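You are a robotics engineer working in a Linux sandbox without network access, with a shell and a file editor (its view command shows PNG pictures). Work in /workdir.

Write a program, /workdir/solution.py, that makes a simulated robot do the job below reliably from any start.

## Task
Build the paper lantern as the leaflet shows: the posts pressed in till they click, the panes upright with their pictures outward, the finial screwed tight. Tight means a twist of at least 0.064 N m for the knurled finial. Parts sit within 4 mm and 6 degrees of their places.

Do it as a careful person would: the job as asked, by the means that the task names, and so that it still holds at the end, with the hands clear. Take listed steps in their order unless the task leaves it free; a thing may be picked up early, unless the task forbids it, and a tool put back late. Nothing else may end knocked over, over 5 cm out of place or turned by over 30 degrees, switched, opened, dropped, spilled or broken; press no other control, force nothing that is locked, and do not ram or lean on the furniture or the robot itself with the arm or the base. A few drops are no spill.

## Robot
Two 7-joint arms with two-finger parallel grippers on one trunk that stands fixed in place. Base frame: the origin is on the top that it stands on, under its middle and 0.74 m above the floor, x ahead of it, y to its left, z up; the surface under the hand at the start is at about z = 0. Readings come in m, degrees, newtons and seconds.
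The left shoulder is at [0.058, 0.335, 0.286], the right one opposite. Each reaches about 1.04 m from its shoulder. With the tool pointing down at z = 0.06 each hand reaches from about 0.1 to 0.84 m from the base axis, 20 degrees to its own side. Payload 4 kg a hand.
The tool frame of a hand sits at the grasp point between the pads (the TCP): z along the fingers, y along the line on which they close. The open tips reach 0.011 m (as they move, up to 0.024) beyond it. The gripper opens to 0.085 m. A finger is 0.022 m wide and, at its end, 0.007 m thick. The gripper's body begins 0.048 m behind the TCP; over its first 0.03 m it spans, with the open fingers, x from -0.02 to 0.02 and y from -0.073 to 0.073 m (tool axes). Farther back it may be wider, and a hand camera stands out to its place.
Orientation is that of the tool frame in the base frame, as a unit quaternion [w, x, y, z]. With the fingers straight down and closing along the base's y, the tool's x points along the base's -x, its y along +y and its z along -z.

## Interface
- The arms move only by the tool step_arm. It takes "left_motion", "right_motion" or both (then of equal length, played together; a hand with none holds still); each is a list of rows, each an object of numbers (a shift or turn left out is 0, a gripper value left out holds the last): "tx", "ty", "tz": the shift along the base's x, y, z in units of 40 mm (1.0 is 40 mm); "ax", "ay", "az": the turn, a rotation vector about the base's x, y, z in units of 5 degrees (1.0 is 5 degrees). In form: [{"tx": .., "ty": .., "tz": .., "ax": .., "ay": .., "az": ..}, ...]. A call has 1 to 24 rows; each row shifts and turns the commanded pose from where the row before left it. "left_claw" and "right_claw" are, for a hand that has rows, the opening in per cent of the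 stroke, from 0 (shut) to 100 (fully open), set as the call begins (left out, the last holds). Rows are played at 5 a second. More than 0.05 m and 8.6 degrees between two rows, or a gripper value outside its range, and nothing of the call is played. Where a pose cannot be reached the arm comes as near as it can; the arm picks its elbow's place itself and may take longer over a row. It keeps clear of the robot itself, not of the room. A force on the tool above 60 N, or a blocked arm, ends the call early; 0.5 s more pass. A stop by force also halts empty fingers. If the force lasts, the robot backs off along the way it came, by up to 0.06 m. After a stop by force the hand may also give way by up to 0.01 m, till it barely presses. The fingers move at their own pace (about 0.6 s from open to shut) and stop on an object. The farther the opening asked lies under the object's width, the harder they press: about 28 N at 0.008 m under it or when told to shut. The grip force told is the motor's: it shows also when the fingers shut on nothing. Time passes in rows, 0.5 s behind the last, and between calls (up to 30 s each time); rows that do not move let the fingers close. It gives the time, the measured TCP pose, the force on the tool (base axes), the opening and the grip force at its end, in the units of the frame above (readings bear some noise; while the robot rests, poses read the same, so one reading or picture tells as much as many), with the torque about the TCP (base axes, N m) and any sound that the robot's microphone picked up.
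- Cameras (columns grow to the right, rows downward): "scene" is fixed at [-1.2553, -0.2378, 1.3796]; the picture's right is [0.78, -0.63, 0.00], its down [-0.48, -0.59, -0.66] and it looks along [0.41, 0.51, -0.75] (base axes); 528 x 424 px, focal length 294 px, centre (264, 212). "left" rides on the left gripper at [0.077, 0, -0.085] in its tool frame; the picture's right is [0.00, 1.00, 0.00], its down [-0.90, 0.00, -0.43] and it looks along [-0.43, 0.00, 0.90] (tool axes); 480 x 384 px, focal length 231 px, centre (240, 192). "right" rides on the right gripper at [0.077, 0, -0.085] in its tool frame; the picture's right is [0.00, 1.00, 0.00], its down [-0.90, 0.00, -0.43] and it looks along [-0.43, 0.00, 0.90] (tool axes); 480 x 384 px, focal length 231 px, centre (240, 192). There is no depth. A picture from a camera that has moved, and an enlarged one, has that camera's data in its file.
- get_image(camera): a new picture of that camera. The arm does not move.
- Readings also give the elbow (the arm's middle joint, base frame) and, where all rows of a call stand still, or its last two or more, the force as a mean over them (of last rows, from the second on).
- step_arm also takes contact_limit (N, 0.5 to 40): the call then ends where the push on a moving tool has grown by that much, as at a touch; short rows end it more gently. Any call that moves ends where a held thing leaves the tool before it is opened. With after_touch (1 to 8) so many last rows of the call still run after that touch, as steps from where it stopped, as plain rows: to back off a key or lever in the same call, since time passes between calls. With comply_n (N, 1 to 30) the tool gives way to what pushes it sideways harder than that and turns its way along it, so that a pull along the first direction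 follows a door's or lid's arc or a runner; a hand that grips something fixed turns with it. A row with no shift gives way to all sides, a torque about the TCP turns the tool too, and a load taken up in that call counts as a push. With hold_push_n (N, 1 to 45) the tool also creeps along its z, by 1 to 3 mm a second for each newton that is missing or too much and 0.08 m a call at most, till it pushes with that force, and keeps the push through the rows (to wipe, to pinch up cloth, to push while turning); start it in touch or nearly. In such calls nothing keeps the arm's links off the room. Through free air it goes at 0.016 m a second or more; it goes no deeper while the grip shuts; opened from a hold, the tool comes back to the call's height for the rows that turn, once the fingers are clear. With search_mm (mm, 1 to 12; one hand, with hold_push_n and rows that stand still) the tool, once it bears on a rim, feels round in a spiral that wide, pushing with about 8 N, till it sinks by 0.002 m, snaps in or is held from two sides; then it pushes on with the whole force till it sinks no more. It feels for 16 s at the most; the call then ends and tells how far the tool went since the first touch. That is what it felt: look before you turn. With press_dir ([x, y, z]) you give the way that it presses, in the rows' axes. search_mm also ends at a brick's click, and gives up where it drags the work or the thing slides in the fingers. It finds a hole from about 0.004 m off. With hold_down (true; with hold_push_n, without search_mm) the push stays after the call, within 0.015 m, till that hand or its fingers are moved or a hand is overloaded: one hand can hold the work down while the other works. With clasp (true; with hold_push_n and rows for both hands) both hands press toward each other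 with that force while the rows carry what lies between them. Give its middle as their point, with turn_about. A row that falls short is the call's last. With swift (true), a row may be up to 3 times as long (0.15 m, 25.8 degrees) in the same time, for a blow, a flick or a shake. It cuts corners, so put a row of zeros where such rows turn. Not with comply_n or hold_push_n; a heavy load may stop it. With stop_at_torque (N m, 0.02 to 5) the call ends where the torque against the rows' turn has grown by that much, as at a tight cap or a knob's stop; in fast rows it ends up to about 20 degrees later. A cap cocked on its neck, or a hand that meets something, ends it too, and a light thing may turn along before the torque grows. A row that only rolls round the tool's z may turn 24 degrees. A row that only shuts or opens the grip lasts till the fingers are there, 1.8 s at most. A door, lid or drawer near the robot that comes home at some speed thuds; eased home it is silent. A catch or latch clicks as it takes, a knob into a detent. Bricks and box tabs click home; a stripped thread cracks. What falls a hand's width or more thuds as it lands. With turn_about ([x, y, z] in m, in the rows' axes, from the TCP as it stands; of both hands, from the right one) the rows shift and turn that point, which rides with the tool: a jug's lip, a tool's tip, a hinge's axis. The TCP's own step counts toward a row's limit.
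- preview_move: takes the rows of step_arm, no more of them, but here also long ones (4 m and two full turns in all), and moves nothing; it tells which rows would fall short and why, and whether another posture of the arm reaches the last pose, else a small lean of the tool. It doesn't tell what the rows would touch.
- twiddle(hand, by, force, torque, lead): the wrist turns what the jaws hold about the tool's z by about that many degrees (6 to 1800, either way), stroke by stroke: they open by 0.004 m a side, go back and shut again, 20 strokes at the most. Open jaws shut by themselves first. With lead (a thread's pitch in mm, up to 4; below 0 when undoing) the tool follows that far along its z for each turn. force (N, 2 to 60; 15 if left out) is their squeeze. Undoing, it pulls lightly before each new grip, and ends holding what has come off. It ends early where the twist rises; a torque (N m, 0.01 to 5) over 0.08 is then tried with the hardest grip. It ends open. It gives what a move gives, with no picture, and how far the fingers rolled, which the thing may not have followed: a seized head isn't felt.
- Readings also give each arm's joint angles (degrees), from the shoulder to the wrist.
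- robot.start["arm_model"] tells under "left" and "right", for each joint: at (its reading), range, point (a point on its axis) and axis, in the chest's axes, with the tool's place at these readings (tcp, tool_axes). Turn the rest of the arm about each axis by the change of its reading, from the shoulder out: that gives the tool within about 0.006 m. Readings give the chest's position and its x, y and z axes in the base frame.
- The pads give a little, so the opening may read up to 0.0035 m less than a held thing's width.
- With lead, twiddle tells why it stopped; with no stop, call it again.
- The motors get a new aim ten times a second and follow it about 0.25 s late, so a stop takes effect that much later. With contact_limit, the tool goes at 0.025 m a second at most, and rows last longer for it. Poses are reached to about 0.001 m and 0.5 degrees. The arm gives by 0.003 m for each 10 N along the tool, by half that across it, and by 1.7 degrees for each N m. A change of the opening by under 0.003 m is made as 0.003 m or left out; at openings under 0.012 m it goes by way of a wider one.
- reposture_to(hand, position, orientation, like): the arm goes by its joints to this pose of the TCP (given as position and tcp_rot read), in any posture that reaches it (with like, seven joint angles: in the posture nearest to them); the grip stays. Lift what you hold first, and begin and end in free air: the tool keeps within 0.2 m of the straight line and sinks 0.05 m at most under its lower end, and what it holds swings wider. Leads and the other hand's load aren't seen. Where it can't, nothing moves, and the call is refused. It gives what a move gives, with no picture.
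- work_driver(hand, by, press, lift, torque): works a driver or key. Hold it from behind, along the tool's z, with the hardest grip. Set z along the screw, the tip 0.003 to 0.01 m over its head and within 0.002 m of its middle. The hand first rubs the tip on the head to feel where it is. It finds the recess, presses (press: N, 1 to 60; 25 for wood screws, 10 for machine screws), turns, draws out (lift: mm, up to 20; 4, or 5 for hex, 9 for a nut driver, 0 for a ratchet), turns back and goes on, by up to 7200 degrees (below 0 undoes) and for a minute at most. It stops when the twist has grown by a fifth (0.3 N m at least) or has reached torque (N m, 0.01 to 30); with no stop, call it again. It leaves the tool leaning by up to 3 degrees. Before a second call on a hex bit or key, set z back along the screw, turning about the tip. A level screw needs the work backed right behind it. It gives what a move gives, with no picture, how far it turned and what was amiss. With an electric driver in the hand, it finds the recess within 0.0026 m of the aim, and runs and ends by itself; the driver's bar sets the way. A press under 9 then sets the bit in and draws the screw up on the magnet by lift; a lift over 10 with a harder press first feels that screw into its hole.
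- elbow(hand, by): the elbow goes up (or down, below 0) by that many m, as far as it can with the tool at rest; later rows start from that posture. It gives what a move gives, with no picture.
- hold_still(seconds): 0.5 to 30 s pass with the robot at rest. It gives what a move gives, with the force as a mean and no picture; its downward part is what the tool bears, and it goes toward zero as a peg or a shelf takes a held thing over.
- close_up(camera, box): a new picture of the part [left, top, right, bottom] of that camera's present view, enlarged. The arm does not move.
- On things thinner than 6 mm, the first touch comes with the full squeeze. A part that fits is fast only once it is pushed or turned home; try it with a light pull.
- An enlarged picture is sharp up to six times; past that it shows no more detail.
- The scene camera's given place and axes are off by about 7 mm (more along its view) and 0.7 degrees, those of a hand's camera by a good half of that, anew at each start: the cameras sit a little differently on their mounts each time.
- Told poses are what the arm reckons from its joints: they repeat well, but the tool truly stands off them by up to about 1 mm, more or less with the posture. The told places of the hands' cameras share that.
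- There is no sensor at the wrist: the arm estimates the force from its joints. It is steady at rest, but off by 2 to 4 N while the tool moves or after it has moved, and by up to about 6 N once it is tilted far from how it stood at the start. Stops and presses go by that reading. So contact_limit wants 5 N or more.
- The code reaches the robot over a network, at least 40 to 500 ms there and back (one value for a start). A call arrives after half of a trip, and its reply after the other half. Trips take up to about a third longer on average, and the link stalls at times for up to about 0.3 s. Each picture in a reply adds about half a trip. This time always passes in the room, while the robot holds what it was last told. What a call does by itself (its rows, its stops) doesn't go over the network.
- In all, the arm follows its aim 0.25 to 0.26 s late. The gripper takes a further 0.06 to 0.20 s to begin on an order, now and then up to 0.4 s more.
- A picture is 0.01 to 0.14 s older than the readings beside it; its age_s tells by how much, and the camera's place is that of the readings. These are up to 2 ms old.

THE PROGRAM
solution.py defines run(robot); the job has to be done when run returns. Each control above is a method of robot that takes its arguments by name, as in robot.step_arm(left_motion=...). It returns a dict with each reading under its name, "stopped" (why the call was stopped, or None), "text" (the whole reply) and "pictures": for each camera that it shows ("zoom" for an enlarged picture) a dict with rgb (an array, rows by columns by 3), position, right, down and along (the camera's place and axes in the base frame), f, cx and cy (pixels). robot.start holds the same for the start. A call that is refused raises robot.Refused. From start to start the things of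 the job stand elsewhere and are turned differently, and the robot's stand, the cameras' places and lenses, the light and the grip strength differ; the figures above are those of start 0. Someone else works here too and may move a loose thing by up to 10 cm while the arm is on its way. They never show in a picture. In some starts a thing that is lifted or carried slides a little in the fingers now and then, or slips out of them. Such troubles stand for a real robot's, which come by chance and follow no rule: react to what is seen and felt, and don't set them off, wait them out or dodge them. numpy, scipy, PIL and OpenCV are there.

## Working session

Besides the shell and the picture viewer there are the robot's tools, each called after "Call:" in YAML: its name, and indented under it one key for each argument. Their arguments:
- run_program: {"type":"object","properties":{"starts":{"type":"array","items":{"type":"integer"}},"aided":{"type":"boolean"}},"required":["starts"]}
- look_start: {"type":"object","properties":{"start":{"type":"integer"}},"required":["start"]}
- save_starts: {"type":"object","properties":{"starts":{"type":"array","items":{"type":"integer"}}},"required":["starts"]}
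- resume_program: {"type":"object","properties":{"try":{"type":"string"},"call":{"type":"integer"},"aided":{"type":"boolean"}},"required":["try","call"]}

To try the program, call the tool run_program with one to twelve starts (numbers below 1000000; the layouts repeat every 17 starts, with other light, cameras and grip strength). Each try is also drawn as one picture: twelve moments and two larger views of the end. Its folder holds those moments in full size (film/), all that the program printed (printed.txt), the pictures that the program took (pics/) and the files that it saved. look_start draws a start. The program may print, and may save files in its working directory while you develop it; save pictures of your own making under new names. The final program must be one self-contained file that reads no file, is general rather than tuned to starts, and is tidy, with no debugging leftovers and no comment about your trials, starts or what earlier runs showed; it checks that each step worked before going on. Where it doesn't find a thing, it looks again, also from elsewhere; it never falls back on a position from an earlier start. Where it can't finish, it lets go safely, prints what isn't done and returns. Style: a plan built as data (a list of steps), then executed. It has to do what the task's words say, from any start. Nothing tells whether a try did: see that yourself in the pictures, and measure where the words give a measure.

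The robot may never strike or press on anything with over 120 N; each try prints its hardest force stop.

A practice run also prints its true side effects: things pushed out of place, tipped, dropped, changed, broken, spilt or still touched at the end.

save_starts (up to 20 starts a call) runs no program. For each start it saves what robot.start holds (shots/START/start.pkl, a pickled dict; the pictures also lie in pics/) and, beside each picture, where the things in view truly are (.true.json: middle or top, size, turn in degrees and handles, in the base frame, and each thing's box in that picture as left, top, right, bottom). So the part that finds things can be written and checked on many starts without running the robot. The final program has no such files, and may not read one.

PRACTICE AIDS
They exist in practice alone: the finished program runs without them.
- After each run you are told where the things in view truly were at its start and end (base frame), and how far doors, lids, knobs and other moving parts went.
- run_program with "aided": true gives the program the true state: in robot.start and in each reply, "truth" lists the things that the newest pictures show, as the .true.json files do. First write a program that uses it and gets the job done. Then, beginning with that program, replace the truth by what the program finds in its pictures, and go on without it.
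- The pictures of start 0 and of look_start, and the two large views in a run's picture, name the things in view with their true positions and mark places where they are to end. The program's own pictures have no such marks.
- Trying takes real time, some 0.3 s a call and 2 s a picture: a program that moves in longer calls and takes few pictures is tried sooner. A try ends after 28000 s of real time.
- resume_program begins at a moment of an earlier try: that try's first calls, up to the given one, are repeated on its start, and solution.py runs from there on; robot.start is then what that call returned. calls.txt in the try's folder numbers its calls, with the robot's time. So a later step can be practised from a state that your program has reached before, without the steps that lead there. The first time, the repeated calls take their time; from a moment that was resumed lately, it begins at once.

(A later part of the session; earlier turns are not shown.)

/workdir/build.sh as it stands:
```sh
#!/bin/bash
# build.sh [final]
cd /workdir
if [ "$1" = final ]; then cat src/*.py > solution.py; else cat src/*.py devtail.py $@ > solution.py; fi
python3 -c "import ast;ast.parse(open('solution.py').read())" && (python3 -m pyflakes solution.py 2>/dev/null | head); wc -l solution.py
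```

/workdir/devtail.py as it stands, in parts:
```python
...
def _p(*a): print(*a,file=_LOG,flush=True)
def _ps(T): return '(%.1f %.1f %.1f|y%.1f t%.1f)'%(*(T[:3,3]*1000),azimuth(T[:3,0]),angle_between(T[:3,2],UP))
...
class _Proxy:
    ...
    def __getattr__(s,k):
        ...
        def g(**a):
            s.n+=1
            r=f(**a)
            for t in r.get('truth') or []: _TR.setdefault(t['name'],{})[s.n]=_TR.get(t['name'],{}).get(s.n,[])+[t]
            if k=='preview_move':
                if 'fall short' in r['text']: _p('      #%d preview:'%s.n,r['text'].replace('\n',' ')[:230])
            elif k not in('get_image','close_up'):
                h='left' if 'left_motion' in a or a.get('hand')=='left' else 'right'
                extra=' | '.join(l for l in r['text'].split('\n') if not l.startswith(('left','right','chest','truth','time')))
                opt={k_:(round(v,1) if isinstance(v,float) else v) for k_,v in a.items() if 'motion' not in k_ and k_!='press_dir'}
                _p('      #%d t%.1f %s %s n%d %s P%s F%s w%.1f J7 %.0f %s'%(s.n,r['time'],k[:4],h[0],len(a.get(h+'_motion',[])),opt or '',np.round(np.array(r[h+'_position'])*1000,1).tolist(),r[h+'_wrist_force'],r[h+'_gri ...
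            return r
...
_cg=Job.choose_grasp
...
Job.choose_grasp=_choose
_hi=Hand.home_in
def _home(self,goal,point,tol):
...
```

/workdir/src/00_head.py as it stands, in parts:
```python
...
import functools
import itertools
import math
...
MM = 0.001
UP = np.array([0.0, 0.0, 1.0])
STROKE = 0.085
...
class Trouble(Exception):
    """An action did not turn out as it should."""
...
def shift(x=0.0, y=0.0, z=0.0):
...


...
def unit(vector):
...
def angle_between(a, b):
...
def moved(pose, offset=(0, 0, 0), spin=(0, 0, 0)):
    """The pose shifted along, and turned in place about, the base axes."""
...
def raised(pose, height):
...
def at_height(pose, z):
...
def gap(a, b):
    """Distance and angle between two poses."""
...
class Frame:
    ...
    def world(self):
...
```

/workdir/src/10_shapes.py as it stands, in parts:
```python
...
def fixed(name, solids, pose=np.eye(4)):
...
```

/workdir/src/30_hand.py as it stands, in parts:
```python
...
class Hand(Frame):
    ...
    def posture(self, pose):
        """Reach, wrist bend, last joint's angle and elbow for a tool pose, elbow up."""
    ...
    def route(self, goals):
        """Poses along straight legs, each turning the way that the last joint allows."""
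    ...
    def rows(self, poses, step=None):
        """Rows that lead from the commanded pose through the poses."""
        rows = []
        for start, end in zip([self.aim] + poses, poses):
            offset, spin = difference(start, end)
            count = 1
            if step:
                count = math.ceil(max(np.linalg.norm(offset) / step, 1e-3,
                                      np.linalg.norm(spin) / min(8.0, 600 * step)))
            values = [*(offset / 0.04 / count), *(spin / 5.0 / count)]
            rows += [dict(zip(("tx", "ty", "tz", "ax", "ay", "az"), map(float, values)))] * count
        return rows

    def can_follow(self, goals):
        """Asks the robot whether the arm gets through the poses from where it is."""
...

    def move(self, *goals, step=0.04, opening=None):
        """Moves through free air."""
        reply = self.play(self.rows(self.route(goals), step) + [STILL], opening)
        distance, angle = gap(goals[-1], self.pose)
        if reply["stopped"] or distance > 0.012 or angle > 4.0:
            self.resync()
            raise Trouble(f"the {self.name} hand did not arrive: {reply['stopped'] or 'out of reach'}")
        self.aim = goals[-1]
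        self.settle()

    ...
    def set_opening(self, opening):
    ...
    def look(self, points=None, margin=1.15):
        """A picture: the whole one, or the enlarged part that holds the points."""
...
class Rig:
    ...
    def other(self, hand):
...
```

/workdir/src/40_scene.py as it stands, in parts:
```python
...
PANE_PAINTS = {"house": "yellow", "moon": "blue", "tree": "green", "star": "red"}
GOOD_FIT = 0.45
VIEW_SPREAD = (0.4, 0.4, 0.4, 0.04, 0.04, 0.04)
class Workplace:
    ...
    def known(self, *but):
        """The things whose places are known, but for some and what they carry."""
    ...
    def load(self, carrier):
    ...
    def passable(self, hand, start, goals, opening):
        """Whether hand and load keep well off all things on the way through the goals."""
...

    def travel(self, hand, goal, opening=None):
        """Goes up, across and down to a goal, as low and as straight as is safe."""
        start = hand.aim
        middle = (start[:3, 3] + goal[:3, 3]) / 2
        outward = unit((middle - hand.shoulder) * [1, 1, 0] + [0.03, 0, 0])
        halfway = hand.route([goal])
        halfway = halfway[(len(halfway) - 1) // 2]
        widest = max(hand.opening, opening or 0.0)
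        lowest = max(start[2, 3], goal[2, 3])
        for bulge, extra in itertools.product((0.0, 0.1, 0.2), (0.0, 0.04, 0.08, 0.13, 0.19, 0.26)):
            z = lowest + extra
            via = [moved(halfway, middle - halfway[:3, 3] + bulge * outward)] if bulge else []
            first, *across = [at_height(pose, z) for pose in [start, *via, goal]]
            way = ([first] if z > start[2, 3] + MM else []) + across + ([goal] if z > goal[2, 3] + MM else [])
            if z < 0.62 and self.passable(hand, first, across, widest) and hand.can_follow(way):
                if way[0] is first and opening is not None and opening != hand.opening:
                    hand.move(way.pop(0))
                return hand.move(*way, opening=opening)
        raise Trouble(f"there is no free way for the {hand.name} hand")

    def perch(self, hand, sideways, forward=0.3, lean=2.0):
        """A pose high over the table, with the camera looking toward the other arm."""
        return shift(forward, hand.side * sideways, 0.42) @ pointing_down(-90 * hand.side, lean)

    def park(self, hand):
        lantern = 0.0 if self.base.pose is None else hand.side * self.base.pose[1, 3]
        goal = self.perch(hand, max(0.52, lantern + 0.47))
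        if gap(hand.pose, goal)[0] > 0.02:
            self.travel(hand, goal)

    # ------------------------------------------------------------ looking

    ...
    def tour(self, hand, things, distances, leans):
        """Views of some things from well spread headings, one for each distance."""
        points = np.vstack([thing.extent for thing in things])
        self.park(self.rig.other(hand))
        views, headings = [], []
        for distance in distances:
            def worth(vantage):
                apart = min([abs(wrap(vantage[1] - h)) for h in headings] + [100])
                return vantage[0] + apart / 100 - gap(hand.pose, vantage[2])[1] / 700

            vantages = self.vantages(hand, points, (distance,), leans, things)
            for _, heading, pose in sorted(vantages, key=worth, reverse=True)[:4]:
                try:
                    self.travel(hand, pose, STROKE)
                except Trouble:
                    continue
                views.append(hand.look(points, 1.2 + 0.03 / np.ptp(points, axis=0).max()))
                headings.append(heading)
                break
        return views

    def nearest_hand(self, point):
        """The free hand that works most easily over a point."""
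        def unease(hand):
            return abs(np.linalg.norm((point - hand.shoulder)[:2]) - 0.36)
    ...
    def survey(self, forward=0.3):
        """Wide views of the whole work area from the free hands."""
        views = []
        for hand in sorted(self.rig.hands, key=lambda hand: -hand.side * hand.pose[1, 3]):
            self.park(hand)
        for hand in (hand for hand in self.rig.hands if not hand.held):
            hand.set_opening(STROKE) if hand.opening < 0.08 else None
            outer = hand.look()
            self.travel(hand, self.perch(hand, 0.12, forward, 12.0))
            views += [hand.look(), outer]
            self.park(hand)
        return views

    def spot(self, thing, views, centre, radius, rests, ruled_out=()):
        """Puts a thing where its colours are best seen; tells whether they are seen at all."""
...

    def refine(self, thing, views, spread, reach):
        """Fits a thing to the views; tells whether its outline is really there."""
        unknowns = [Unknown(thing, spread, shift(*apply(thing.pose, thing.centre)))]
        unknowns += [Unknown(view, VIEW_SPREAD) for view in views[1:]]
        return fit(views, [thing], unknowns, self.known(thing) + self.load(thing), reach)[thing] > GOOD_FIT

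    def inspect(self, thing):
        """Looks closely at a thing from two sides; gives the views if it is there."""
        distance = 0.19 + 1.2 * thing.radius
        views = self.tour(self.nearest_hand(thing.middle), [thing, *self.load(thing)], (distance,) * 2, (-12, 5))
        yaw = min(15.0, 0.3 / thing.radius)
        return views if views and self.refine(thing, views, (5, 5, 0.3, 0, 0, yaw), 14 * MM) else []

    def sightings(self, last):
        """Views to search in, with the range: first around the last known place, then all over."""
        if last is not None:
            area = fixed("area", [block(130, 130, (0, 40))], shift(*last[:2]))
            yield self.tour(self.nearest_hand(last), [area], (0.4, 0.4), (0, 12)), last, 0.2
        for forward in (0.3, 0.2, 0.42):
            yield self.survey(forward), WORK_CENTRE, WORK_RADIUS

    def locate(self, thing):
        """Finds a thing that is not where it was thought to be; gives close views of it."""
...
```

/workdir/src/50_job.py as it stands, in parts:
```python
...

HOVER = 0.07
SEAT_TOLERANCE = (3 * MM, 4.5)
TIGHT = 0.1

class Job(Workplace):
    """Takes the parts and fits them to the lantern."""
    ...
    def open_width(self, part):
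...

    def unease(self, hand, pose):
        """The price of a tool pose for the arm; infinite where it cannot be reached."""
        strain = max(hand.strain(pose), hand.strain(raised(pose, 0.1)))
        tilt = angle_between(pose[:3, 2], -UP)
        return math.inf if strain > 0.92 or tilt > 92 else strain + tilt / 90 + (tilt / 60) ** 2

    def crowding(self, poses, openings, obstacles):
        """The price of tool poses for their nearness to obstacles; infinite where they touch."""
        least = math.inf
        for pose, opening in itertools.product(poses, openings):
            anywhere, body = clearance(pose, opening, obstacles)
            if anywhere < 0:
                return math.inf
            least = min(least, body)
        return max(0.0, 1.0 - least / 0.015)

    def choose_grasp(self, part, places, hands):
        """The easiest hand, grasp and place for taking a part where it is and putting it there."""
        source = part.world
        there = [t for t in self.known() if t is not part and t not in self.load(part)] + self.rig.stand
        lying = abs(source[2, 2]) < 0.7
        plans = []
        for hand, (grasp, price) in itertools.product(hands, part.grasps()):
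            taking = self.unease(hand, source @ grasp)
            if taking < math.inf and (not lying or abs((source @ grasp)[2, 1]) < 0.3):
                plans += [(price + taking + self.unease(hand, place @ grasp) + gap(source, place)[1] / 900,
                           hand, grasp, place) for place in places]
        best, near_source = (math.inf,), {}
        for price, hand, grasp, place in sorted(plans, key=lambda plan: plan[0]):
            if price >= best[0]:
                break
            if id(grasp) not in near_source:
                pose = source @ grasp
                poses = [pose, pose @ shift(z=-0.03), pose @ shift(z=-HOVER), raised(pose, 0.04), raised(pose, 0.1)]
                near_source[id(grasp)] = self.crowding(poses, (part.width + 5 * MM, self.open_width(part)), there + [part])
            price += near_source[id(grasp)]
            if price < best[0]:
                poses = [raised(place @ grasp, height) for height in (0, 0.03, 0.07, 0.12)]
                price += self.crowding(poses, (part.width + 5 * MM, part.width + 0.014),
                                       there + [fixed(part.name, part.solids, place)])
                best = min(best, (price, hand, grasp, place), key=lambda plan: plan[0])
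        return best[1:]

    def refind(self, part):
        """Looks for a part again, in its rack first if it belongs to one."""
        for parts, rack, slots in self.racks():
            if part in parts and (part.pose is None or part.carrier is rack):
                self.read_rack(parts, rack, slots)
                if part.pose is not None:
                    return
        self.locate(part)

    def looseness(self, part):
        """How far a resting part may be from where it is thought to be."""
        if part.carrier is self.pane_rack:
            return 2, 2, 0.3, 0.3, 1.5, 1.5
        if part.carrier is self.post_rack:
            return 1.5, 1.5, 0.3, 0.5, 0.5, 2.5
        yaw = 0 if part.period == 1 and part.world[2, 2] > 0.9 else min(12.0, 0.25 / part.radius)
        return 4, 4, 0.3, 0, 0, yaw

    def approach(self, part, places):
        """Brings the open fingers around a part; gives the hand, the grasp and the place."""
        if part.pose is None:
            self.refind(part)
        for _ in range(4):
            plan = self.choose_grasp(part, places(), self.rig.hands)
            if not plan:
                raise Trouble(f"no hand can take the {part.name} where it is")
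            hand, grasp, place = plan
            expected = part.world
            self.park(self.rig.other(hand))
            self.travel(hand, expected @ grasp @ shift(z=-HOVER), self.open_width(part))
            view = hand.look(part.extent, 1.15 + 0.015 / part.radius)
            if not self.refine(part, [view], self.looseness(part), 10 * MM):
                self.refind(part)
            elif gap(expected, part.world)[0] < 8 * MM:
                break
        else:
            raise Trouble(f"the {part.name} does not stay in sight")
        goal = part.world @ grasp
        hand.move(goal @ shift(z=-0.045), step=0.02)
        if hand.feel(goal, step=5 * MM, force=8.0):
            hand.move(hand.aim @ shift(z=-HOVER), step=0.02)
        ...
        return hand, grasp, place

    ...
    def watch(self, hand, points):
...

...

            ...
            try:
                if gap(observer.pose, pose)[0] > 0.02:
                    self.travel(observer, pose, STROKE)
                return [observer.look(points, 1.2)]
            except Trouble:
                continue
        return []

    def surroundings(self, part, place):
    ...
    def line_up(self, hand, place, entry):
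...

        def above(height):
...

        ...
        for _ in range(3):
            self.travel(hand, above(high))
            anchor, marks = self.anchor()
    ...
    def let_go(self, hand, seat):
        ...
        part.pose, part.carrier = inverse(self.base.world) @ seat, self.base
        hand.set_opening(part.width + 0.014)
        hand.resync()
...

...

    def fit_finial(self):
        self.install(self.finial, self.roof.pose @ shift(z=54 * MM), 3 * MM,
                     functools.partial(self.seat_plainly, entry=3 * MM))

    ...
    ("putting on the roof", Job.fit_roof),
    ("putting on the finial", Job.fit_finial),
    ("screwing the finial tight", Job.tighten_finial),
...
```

```bash
cd /workdir; wc -l src/*; cut -c1-260 runs/013_start2/log.txt | awk '!/^      #/ || /preview/' | head -50; grep -n "^      #" runs/013_start2/log.txt | tail -5 | cut -c1-250
```

```text
  116 src/00_head.py
  227 src/10_shapes.py
  358 src/20_sight.py
  233 src/30_hand.py
  257 src/40_scene.py
  401 src/50_job.py
 1592 total
STEP finding the parts t0 call 0
   search base (300.0 0.0 0.0|y0.0 t0.0) 0.70
   search leaflet (588.0 -24.0 0.0|y0.0 t0.0) 0.33
   fit001 t33 leaflet 0.73 (601.8 -18.1 0.0|y2.1 t0.0) | leafl[13.8,5.9,0,0,0,2.1] cpu0.1
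   search roof (404.4 -201.3 0.0|y0.0 t0.0) 0.43
   search pane rack (272.1 273.0 0.0|y15.6 t0.0) 0.61
   search post rack (236.5 -280.8 0.0|y23.4 t0.0) 0.30
   search tea light (424.0 -318.0 0.0|y0.0 t0.0) 0.46
   search finial (428.0 14.0 0.0|y0.0 t0.0) 0.40
   search finial (427.4 0.1 11.8|y95.2 t90.0) 0.34
STEP calibrating the left camera t33 call 18
   fit002 t59 base 0.95 (293.8 3.3 -1.0|y0.4 t0.0) | base[-6.2,3.3,-1.0,0,0,0.4] cpu0.1
   fit003 t59 base 0.93 (299.7 1.2 0.0|y0.2 t0.0) | base[5.9,-2.1,0,0,0,-0.1] Frame[4.3,1.1,-2.1,0.4,0.4,0.1] cpu0.2
STEP calibrating the right camera t59 call 30
   fit004 t91 base 0.94 (303.2 -1.7 0.6|y0.2 t0.0) | base[3.5,-2.8,0.6,0,0,-0.1] cpu0.0
   fit005 t91 base 0.92 (300.3 1.3 0.0|y0.2 t0.0) | base[-2.9,3.0,0,0,0,0] Frame[0.3,3.0,2.2,-0.1,0.2,0] cpu0.2
STEP finding the posts t91 call 46
   fit006 t107 post rack 0.96 (236.0 -274.1 0.3|y23.5 t0.0) | post [-0.5,6.7,0.3,0,0,0.1] cpu0.0
   fit007 t107 post 0.91 (196.5 -258.5 11.0|y22.7 t0.0) post 0.90  post 0.88  post 0.80  | post[0,0,0.7,0,0,-0.8] post[0.2,0,0.5,0,-0.1,-0.9] post[0.1,-0.1,0.7,0,-0.1,0.4] post[0.1,0,0.5,0,-0.1,-0.8] cpu0.2
STEP pressing in post 1 t107 call 53
   grasp post left pick (196.5 -258.6 135.0|y22.7 t180.0) strain 0.00 place (345.2 46.5 138.0|y0.2 t180.0) strain 0.00 cpu0.9
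      #56 preview: left hand would fall short: row 3 (row 3: joint 3, 6 at its end (1 is at the shoulder); short by 0.027 m and 2.0 degrees; another posture of the arm reaches the last pose)
      #57 preview: left hand would fall short: row 4, 5 (row 4: joint 3, 6 at its end (1 is at the shoulder); short by 0.077 m and 7.0 degrees; another posture of the arm reaches the last pose)
      #58 preview: left hand would fall short: row 4, 5 (row 4: joint 3, 6 at its end (1 is at the shoulder); short by 0.15 m and 13.0 degrees; another posture of the arm reaches the last pose)
      #59 preview: left hand would fall short: row 2, 3, 4, 5 (row 2: joint 1, 6 at its end (1 is at the shoulder); short by 0.153 m and 13.0 degrees; another posture of the arm reaches the last pose)
      #60 preview: left hand would fall short: row 1, 2, 3, 4, 5 (row 1: joint 1, 6 at its end (1 is at the shoulder); short by 0.061 m and 0.0 degrees; another posture of the arm reaches the last pose)
      #61 preview: left hand would fall short: row 4 (row 4: joint 3, 6 at its end (1 is at the shoulder); short by 0.03 m and 2.0 degrees; another posture of the arm reaches the last pose)
      #62 preview: left hand would fall short: row 5, 6 (row 5: joint 3, 6 at its end (1 is at the shoulder); short by 0.087 m and 6.0 degrees; another posture of the arm reaches the last pose)
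      #63 preview: left hand would fall short: row 5, 6 (row 5: joint 3, 6 at its end (1 is at the shoulder); short by 0.173 m and 11.0 degrees; another posture of the arm reaches the last pose)
      #64 preview: left hand would fall short: row 2, 3, 4, 5, 6 (row 2: joint 6 at its end (1 is at the shoulder); short by 0.08 m and 7.0 degrees; another posture of the arm reaches the last pose)
      #65 preview: left hand would fall short: row 1, 2, 3, 4, 5, 6 (row 1: joint 1, 6 at its end (1 is at the shoulder); short by 0.061 m and 0.0 degrees; another posture of the arm reaches the last pose)
      #66 preview: left hand would fall short: row 4 (row 4: joint 3, 6 at its end (1 is at the shoulder); short by 0.041 m and 3.0 degrees; another posture of the arm reaches the last pose)
      #67 preview: left hand would fall short: row 5, 6 (row 5: joint 3, 6 at its end (1 is at the shoulder); short by 0.121 m and 9.0 degrees; another posture of the arm reaches the last pose)
      #68 preview: left hand would fall short: row 4, 5, 6 (row 4: joint 3, 6 at its end (1 is at the shoulder); short by 0.151 m and 10.0 degrees; another posture of the arm reaches the last pose)
      #69 preview: left hand would fall short: row 2, 3, 4, 5, 6 (row 2: joint 6 at its end (1 is at the shoulder); short by 0.078 m and 7.0 degrees; another posture of the arm reaches the last pose)
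      #70 preview: left hand would fall short: row 1, 2, 3, 4, 5, 6 (row 1: joint 1, 6 at its end (1 is at the shoulder); short by 0.061 m and 0.0 degrees; another posture of the arm reaches the last pose)
   TROUBLE t113 there is no free way for the left hand
   grasp post left pick (196.5 -258.6 135.0|y22.7 t180.0) strain 0.00 place (345.2 46.5 138.0|y0.2 t180.0) strain 0.00 cpu1.0
      #71 preview: left hand would fall short: row 3 (row 3: joint 6 at its end (1 is at the shoulder); short by 0.03 m and 3.0 degrees; another posture of the arm reaches the last pose)
      #72 preview: left hand would fall short: row 4, 5 (row 4: joint 3, 6 at its end (1 is at the shoulder); short by 0.077 m and 7.0 degrees; another posture of the arm reaches the last pose)
      #73 preview: left hand would fall short: row 4, 5 (row 4: joint 3, 6 at its end (1 is at the shoulder); short by 0.143 m and 12.0 degrees; another posture of the arm reaches the last pose)
      #74 preview: left hand would fall short: row 2, 3, 4, 5 (row 2: joint 1, 6 at its end (1 is at the shoulder); short by 0.153 m and 13.0 degrees; another posture of the arm reaches the last pose)
      #75 preview: left hand would fall short: row 1, 2, 3, 4, 5 (row 1: joint 1, 6 at its end (1 is at the shoulder); short by 0.061 m and 0.0 degrees; another posture of the arm reaches the last pose)
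      #76 preview: left hand would fall short: row 4 (row 4: joint 3, 6 at its end (1 is at the shoulder); short by 0.03 m and 2.0 degrees; another posture of the arm reaches the last pose)
      #77 preview: left hand would fall short: row 5, 6 (row 5: joint 3, 6 at its end (1 is at the shoulder); short by 0.087 m and 6.0 degrees; another posture of the arm reaches the last pose)
      #78 preview: left hand would fall short: row 5, 6 (row 5: joint 3, 6 at its end (1 is at the shoulder); short by 0.173 m and 11.0 degrees; another posture of the arm reaches the last pose)
      #79 preview: left hand would fall short: row 2, 3, 4, 5, 6 (row 2: joint 6 at its end (1 is at the shoulder); short by 0.08 m and 7.0 degrees; another posture of the arm reaches the last pose)
      #80 preview: left hand would fall short: row 1, 2, 3, 4, 5, 6 (row 1: joint 1, 6 at its end (1 is at the shoulder); short by 0.061 m and 0.0 degrees; another posture of the arm reaches the last pose)
      #81 preview: left hand would fall short: row 4 (row 4: joint 3, 6 at its end (1 is at the shoulder); short by 0.04 m and 3.0 degrees; another posture of the arm reaches the last pose)
      #82 preview: left hand would fall short: row 5, 6 (row 5: joint 3, 6 at its end (1 is at the shoulder); short by 0.121 m and 9.0 degrees; another posture of the arm reaches the last pose)
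89:      #96 preview: left hand would fall short: row 4 (row 4: joint 3, 6 at its end (1 is at the shoulder); short by 0.04 m and 3.0 degrees; another posture of the arm reaches the last pose)
90:      #97 preview: left hand would fall short: row 5, 6 (row 5: joint 3, 6 at its end (1 is at the shoulder); short by 0.121 m and 9.0 degrees; another posture of the arm reaches the last pose)
91:      #98 preview: left hand would fall short: row 4, 5, 6 (row 4: joint 3, 6 at its end (1 is at the shoulder); short by 0.151 m and 10.0 degrees; another posture of the arm reaches the last pose)
92:      #99 preview: left hand would fall short: row 2, 3, 4, 5, 6 (row 2: joint 6 at its end (1 is at the shoulder); short by 0.078 m and 7.0 degrees; another posture of the arm reaches the last pose)
93:      #100 preview: left hand would fall short: row 1, 2, 3, 4, 5, 6 (row 1: joint 1, 6 at its end (1 is at the shoulder); short by 0.061 m and 0.0 degrees; another posture of the arm reaches the last pose)
```

```bash
cd /workdir && python3 - <<'E'
import pickle,numpy as np
d=pickle.load(open('shots/2/start.pkl','rb'))
for h in('left','right'):
    for k,v in d['arm_model'][h].items(): print(h,k,v)
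E
grep "^      #" runs/013_start2/log.txt | grep -v preview | cut -c1-120 | head -40
```

```text
left at [19.64, 35.07, -20.29, 51.57, 11.56, 94.98, 144.5]
left range [[-175.0, 175.0], [-126.0, 126.0], [-175.0, 175.0], [2.0, 145.0], [-175.0, 175.0], [-117.0, 117.0], [-175.0, 175.0]]
left point [[0.06, 0.33, -0.1283], [0.0618, 0.3351, 0.0], [0.1778, 0.3004, 0.1722], [0.2879, 0.2548, 0.3457], [0.4533, 0.1293, 0.365], [0.5392, 0.0679, 0.3742], [0.5391, 0.0679, 0.2067]]
left axis [[0.0, 0.0, -1.0], [0.3361, 0.9418, 0.0], [0.5411, -0.1931, 0.8185], [0.5826, 0.788, -0.1992], [0.8114, -0.578, 0.0866], [0.5801, 0.8145, 0.0005], [0.0001, 0.0005, -1.0]]
left slides [False, False, False, False, False, False, False]
left tcp [0.5391, 0.068, 0.0647]
left tool_axes [[-1.0, -0.0006, -0.0001], [-0.0006, 1.0, 0.0005], [0.0001, 0.0005, -1.0]]
right at [-44.0, 42.0, -86.84, 96.49, 42.32, 82.98, 131.95]
right range [[-175.0, 175.0], [-126.0, 126.0], [-175.0, 175.0], [2.0, 145.0], [-175.0, 175.0], [-117.0, 117.0], [-175.0, 175.0]]
right point [[0.06, -0.33, -0.1283], [0.0563, -0.3339, 0.0], [0.1531, -0.4362, 0.1564], [0.2512, -0.5305, 0.317], [0.3864, -0.3731, 0.2961], [0.4567, -0.2949, 0.2833], [0.4567, -0.2946, 0.1158]]
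right axis [[0.0, 0.0, 1.0], [0.6947, 0.7193, 0.0], [-0.4814, 0.4648, -0.7431], [-0.4955, 0.555, 0.6682], [-0.664, -0.738, 0.1207], [-0.7434, 0.6688, -0.0003], [-0.0013, -0.001, 1.0]]
right slides [False, False, False, False, False, False, False]
right tcp [0.4569, -0.2944, -0.0262]
right tool_axes [[-1.0, 0.0005, -0.0013], [0.0005, 1.0, 0.001], [0.0013, 0.001, -1.0]]
      #2 t5.6 step r n24  P[371.2, -416.3, 419.8] F[1.1, -2.3, -0.3] w85.2 J7 46 
      #3 t9.7 step r n17  P[299.6, -518.4, 419.8] F[0.4, 0.5, 0.4] w85.2 J7 -51 
      #5 t15.6 step l n24  P[389.0, 351.4, 420.1] F[0.8, -0.9, 0.7] w85.2 J7 15 
      #6 t19.1 step l n14  P[300.6, 519.6, 419.6] F[0.3, -1.9, -1.2] w85.2 J7 -54 
      #9 t22.4 step l n11  P[299.6, 119.1, 419.5] F[0.8, 0.8, 1.3] w85.2 J7 -143 
      #12 t26.3 step l n13  P[300.1, 520.5, 420.0] F[1.0, -0.7, -0.3] w85.2 J7 -54 
      #15 t29.7 step r n11  P[298.8, -120.1, 419.8] F[-1.2, 1.0, 0.4] w85.2 J7 -86 
      #18 t33.1 step r n11  P[300.1, -521.0, 419.6] F[0.8, 0.3, -1.2] w85.2 J7 -51 
      #20 t45.3 step l n22 {'left_claw': 100.0} P[312.2, 23.4, 145.2] F[1.2, 0.4, 0.2] w85.2 J7 -125 
      #23 t50.4 step l n19 {'left_claw': 100.0} P[355.1, -44.7, 236.0] F[0.1, 0.4, 0.0] w85.2 J7 -34 
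      #26 t55.5 step l n19 {'left_claw': 100.0} P[280.9, -16.7, 145.3] F[0.1, 0.1, 0.8] w85.2 J7 37 
      #29 t58.9 step l n11 {'left_claw': 100.0} P[252.0, 17.2, 199.9] F[0.8, -1.1, 0.5] w85.2 J7 87 
      #32 t65.3 step l n24  P[272.9, 233.2, 420.0] F[-0.1, -1.4, 1.1] w85.2 J7 24 
      #33 t71.1 step l n24  P[302.4, 521.3, 419.9] F[-0.3, -1.0, 0.5] w85.2 J7 -52 
      #34 t72.0 step l n1  P[302.4, 521.3, 419.8] F[-0.3, -1.1, 0.4] w85.2 J7 -52 
      #36 t77.4 step r n22 {'right_claw': 100.0} P[314.2, -20.6, 144.7] F[-0.7, 1.7, -0.5] w85.2 J7 -59 
      #39 t82.5 step r n19 {'right_claw': 100.0} P[352.1, 46.9, 235.5] F[0.1, 0.9, -1.8] w85.2 J7 16 
      #42 t87.6 step r n19 {'right_claw': 100.0} P[278.6, 16.4, 144.5] F[1.3, 0.7, -0.3] w85.2 J7 103 
      #45 t91.0 step r n11 {'right_claw': 100.0} P[251.4, -17.3, 199.3] F[0.3, -0.3, -0.1] w85.2 J7 156 
      #48 t97.6 step r n24 {'right_claw': 100.0} P[242.6, -178.9, 235.4] F[0.7, 1.9, -1.9] w85.2 J7 -8 
      #49 t102.3 step r n20 {'right_claw': 100.0} P[234.3, -311.6, 235.4] F[0.9, 0.6, 0.8] w85.2 J7 -123 
      #52 t106.7 step r n16 {'right_claw': 100.0} P[270.5, -276.9, 235.3] F[0.7, 2.0, -0.1] w85.2 J7 -35 
      #55 t112.8 step r n18  P[300.4, -520.5, 419.7] F[1.1, 1.0, -0.1] w85.2 J7 -65 
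```

```bash
cd /workdir && python3 - <<'E'
s=open('src/40_scene.py').read()
a=s.index('    def travel('); b=s.index('    def perch(')
s=s[:a]+'''    def way_to(self, hand, goal, opening, onward=()):
        """Poses that lead up, across and down to a goal, as low and straight as is safe."""
        start = hand.aim
        middle = (start[:3, 3] + goal[:3, 3]) / 2
        outward = unit((middle - hand.shoulder) * [1, 1, 0] + [0.03, 0, 0])
        halfway = hand.route([goal])
        halfway = halfway[(len(halfway) - 1) // 2]
        for bulge in (0.0, 0.1, 0.2):
            via = [moved(halfway, middle - halfway[:3, 3] + bulge * outward)] if bulge else []
            for z in min(start[2, 3], goal[2, 3]) + np.array([0.0, 0.04, 0.08, 0.13, 0.19, 0.26]):
                first, *across = [at_height(pose, max(z, pose[2, 3])) for pose in [start, *via, goal]]
                way = [first] * (z > start[2, 3] + MM) + across + [goal] * (z > goal[2, 3] + MM)
                if self.passable(hand, first, across, max(hand.opening, opening)):
                    if hand.can_follow(way + list(onward)):
                        return way
                    break
        return []

    def travel(self, hand, goal, opening=None, onward=()):
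        """Moves to a goal, if there is a safe way to it and the arm could go onward from there."""
        way = self.way_to(hand, goal, opening or 0.0, onward)
        if way:
            hand.move(*way, opening=opening)
        return bool(way)

    def must_travel(self, hand, goal, opening=None):
        if not self.travel(hand, goal, opening):
            raise Trouble(f"there is no free way for the {hand.name} hand")

'''+s[b:]
s=s.replace("* (z > start[2, 3] + MM)","* int(z > start[2, 3] + MM)").replace("* (z > goal[2, 3] + MM)","* int(z > goal[2, 3] + MM)")
s=s.replace('''            self.travel(hand, goal)

    # ------------------------------------------------------------ looking''','''            self.must_travel(hand, goal)

    # ------------------------------------------------------------ looking''')
s=s.replace('''                try:
                    self.travel(hand, pose, STROKE)
                except Trouble:
                    continue
                views.append(hand.look(points, 1.2 + 0.03 / np.ptp(points, axis=0).max()))
                headings.append(heading)
                break
''','''                if self.travel(hand, pose, STROKE):
                    views.append(hand.look(points, 1.2 + 0.03 / np.ptp(points, axis=0).max()))
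                    headings.append(heading)
                    break
''')
s=s.replace('''            hand.set_opening(STROKE) if hand.opening < 0.08 else None
            outer = hand.look()
            self.travel(hand, self.perch(hand, 0.12, forward, 12.0))
            views += [hand.look(), outer]
            self.park(hand)
''','''            if hand.opening < 0.9 * STROKE:
                hand.set_opening(STROKE)
            views.append(hand.look())
            if self.travel(hand, self.perch(hand, 0.12, forward, 12.0)):
                views.append(hand.look())
                self.park(hand)
''')
a=s.index('    def inspect('); b=s.index('    def sightings(')
s=s[:a]+'''    def inspect(self, thing):
        """Looks closely from two sides where a thing seems to be; gives the views if it is there."""
        centre, distance = thing.middle, 0.19 + 1.2 * thing.radius
        views = self.tour(self.nearest_hand(centre), [thing, *self.load(thing)], (distance,) * 2, (-12, 5))
        fits = [(0.0, thing.pose)]
        for rest in thing.rests if views else ():
            if len(thing.rests) == 1 or self.spot(thing, views, centre, 0.03, [rest]):
                fits.append((self.refine(thing, views, self.looseness(thing), 14 * MM), thing.pose))
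        support, thing.pose = max(fits, key=lambda found: found[0])
        return views if support > GOOD_FIT else []

'''+s[b:]
s=s.replace('''        """Fits a thing to the views; tells whether its outline is really there."""''','''        """Fits a thing to the views; gives the share of its outline that is really there."""''')
s=s.replace("self.known(thing) + self.load(thing), reach)[thing] > GOOD_FIT","self.known(thing) + self.load(thing), reach)[thing]")
j=open('src/50_job.py').read()
a=j.index('    def looseness('); b=j.index('    def approach(')
loose=j[a:b].replace('part','thing').replace("a resting thing","a thing at rest"); j=j[:a]+j[b:]
s=s.replace('    def refine(',loose+'    def refine(')
s=s.replace("return 4, 4, 0.3, 0, 0, yaw","return 4.5, 4.5, 0.3, 0, 0, yaw")
s=s.replace("GOOD_FIT = 0.45","GOOD_FIT = 0.5")
open('src/40_scene.py','w').write(s)

a=j.index('    def unease('); b=j.index('    def crowding(')
j=j[:a]+'''    def unease(self, hand, pose):
        """The price of a tool pose for the arm; infinite where it cannot be reached."""
        strain = max(hand.strain(pose), hand.strain(raised(pose, 0.1)))
        reach, _, roll, _ = hand.posture(pose)
        tilt = angle_between(pose[:3, 2], -UP)
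        if strain > 0.92 or tilt > 92:
            return math.inf
        return strain + ((reach - 0.43) / 0.3) ** 2 + (roll / 400) ** 2 + tilt / 90 + (tilt / 60) ** 2

'''+j[b:]
a=j.index('    def choose_grasp('); b=j.index('    def refind(')
j=j[:a]+'''    def grasp_plans(self, part, places):
        """Hands, grasps and places for taking a part and putting it there, the easiest first.

        The costly check for room is made only for the plans that get to the head of the queue.
        """
        source, grasps = part.world, list(part.grasps())
        there = self.known(part) + self.rig.stand
        queue = []
        for (h, hand), (g, (grasp, price)) in itertools.product(enumerate(self.rig.hands), enumerate(grasps)):
            price += self.unease(hand, source @ grasp)
            if price < math.inf and abs((source @ grasp)[2, 1]) < 0.35:
                queue += [(price + self.unease(hand, place @ grasp) + gap(source, place)[1] / 900, 0, h, g, p)
                          for p, place in enumerate(places)]

        @functools.cache
        def at_source(g):
            pose = source @ grasps[g][0]
            poses = [pose, pose @ shift(z=-0.03), pose @ shift(z=-HOVER), raised(pose, 0.04), raised(pose, 0.1)]
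            return self.crowding(poses, (part.width + 5 * MM, self.open_width(part)), there + [part])

        def at_place(g, p):
            poses = [raised(places[p] @ grasps[g][0], height) for height in (0, 0.03, 0.07, 0.12)]
            return self.crowding(poses, (part.width + 5 * MM, part.width + RELEASE),
                                 there + [fixed(part.name, part.solids, places[p])])

        heapq.heapify(queue)
        while queue and queue[0][0] < math.inf:
            price, checks, h, g, p = heapq.heappop(queue)
            if checks == 2:
                yield self.rig.hands[h], grasps[g][0], places[p]
            else:
                heapq.heappush(queue, (price + (at_place(g, p) if checks else at_source(g)), checks + 1, h, g, p))

    def hover_over(self, part, places):
        """Brings a hand over a part by the easiest plan that its arm can see through."""
        for hand, grasp, place in itertools.islice(self.grasp_plans(part, places), 16):
            taking, putting = part.world @ grasp, place @ grasp
            self.park(self.rig.other(hand))
            onward = [taking, raised(taking, 0.08), raised(putting, 0.08), putting]
            if self.travel(hand, taking @ shift(z=-HOVER), self.open_width(part), onward):
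                return hand, grasp, place
        raise Trouble(f"no hand can take the {part.name} where it is")

'''+j[b:]
j=j.replace('''            plan = self.choose_grasp(part, places(), self.rig.hands)
            if not plan:
                raise Trouble(f"no hand can take the {part.name} where it is")
            hand, grasp, place = plan
            expected = part.world
            self.park(self.rig.other(hand))
            self.travel(hand, expected @ grasp @ shift(z=-HOVER), self.open_width(part))
''','''            expected = part.world
            hand, grasp, place = self.hover_over(part, places())
''')
j=j.replace("if not self.refine(part, [view], self.looseness(part), 10 * MM):","if self.refine(part, [view], self.looseness(part), 10 * MM) < GOOD_FIT:")
j=j.replace('''            try:
                if gap(observer.pose, pose)[0] > 0.02:
                    self.travel(observer, pose, STROKE)
                return [observer.look(points, 1.2)]
            except Trouble:
                continue
''','''            if gap(observer.pose, pose)[0] < 0.02 or self.travel(observer, pose, STROKE):
                return [observer.look(points, 1.2)]
''')
j=j.replace("self.travel(hand, above(high))","self.must_travel(hand, above(high))")
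j=j.replace("hand.set_opening(part.width + 0.014)","hand.set_opening(part.width + RELEASE)").replace("HOVER = 0.07\n","HOVER = 0.07\nRELEASE = 0.014\n")
j=j.replace('''    def fit_finial(self):
''','''    def find_finial(self):
        if self.finial.pose is None or not self.inspect(self.finial):
            self.locate(self.finial)

    def fit_finial(self):
''')
j=j.replace('''    ("putting on the finial"''','''    ("finding the finial", Job.find_finial),
    ("putting on the finial"''')
open('src/50_job.py','w').write(j)
h=open('src/00_head.py').read().replace("import itertools","import heapq\nimport itertools"); open('src/00_head.py','w').write(h)
h=open('src/30_hand.py').read().replace("step=0.04, opening=None","step=0.048, opening=None").replace("min(8.0, 600 * step)","min(8.4, 600 * step)"); open('src/30_hand.py','w').write(h)
d=open('devtail.py').read()
a=d.index('_cg=Job'); b=d.index('_hi=Hand')
d=d[:a]+'''_cg=Job.grasp_plans
def _choose(self,part,places):
    for r in _cg(self,part,places):
        _p('   grasp',part.name,r[0].name,'pick',_ps(part.world@r[1]),'strain %.2f'%r[0].strain(part.world@r[1]),'place',_ps(r[2]@r[1]),'strain %.2f'%r[0].strain(r[2]@r[1])); yield r
Job.grasp_plans=_choose
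'''+d[b:]
d=d.replace("r['text'].replace('\\n',' ')[:230]","r['text'].replace('\\n',' ').replace(' (1 is at the shoulder)','').replace('hand would fall short','')[:110]")
open('devtail.py','w').write(d)
E
./build.sh; python3 -c "import solution"
```

```text
1693 solution.py
```

Call:
run_program:
  starts: [2]
  aided: true

```text
start 2: the program ran to its end; ended at 835 s after 506 calls; force stops 0; side effects: none; picture: runs/014_start2/film.png
truly, at the start (base frame, m): battery tea light middle [0.421, -0.313, 0.019], turned 31.0 degrees; star pane middle [0.301, 0.34, 0.058], turned -75.0 degrees; tree pane middle [0.26, 0.208, 0.058], turned -75.0 degrees; moon pane middle [0.23, 0.32, 0.058], turned -75.0 degrees; house pane middle [0.337, 0.229, 0.058], turned -75.0 degrees; lantern roof middle [0.405, -0.2, 0.029], turned -90.0 degrees; grooved post middle [0.196, -0.26, 0.069], turned -67.0 degrees; grooved post middle [0.251, -0.236, 0.069], turned -67.0 degrees; grooved post middle [0.22, -0.315, 0.069], turned -67.0 degrees; grooved post middle [0.275, -0.291, 0.069], turned -67.0 degrees; knurled finial middle [0.43, 0.017, 0.012], turned 55.0 degrees; leaflet middle [0.604, -0.02, 0.133], turned -90.0 degrees; post rack middle [0.236, -0.275, 0.011], turned -67.0 degrees; lantern base middle [0.3, 0.0, 0.013], turned -90.0 degrees; folded pink t-shirt middle [0.539, 0.335, 0.031], turned 91.0 degrees; folded pink t-shirt middle [0.54, 0.344, 0.01], turned 89.0 degrees
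truly, at the end (base frame, m): tree pane middle [0.3, -0.044, 0.078], turned 0.0 degrees; moon pane middle [0.3, 0.046, 0.078], turned -180.0 degrees; house pane middle [0.346, 0.002, 0.078], turned 90.0 degrees; lantern roof middle [0.3, 0.001, 0.153], turned -90.0 degrees; grooved post middle [0.345, 0.046, 0.073], turned -89.0 degrees; grooved post middle [0.255, 0.045, 0.073], turned -89.0 degrees; grooved post middle [0.346, -0.044, 0.073], turned -90.0 degrees; grooved post middle [0.256, -0.045, 0.073], turned -90.0 degrees; knurled finial middle [0.43, 0.017, 0.012], turned 55.0 degrees
sliding in the house pane: the house pane sticks in the grooves
finding the finial: the finial is nowhere to be seen
finding the finial: the finial is nowhere to be seen
finding the finial: the finial is nowhere to be seen
Not done: finding the finial; putting on the finial; screwing the finial tight; standing clear
```

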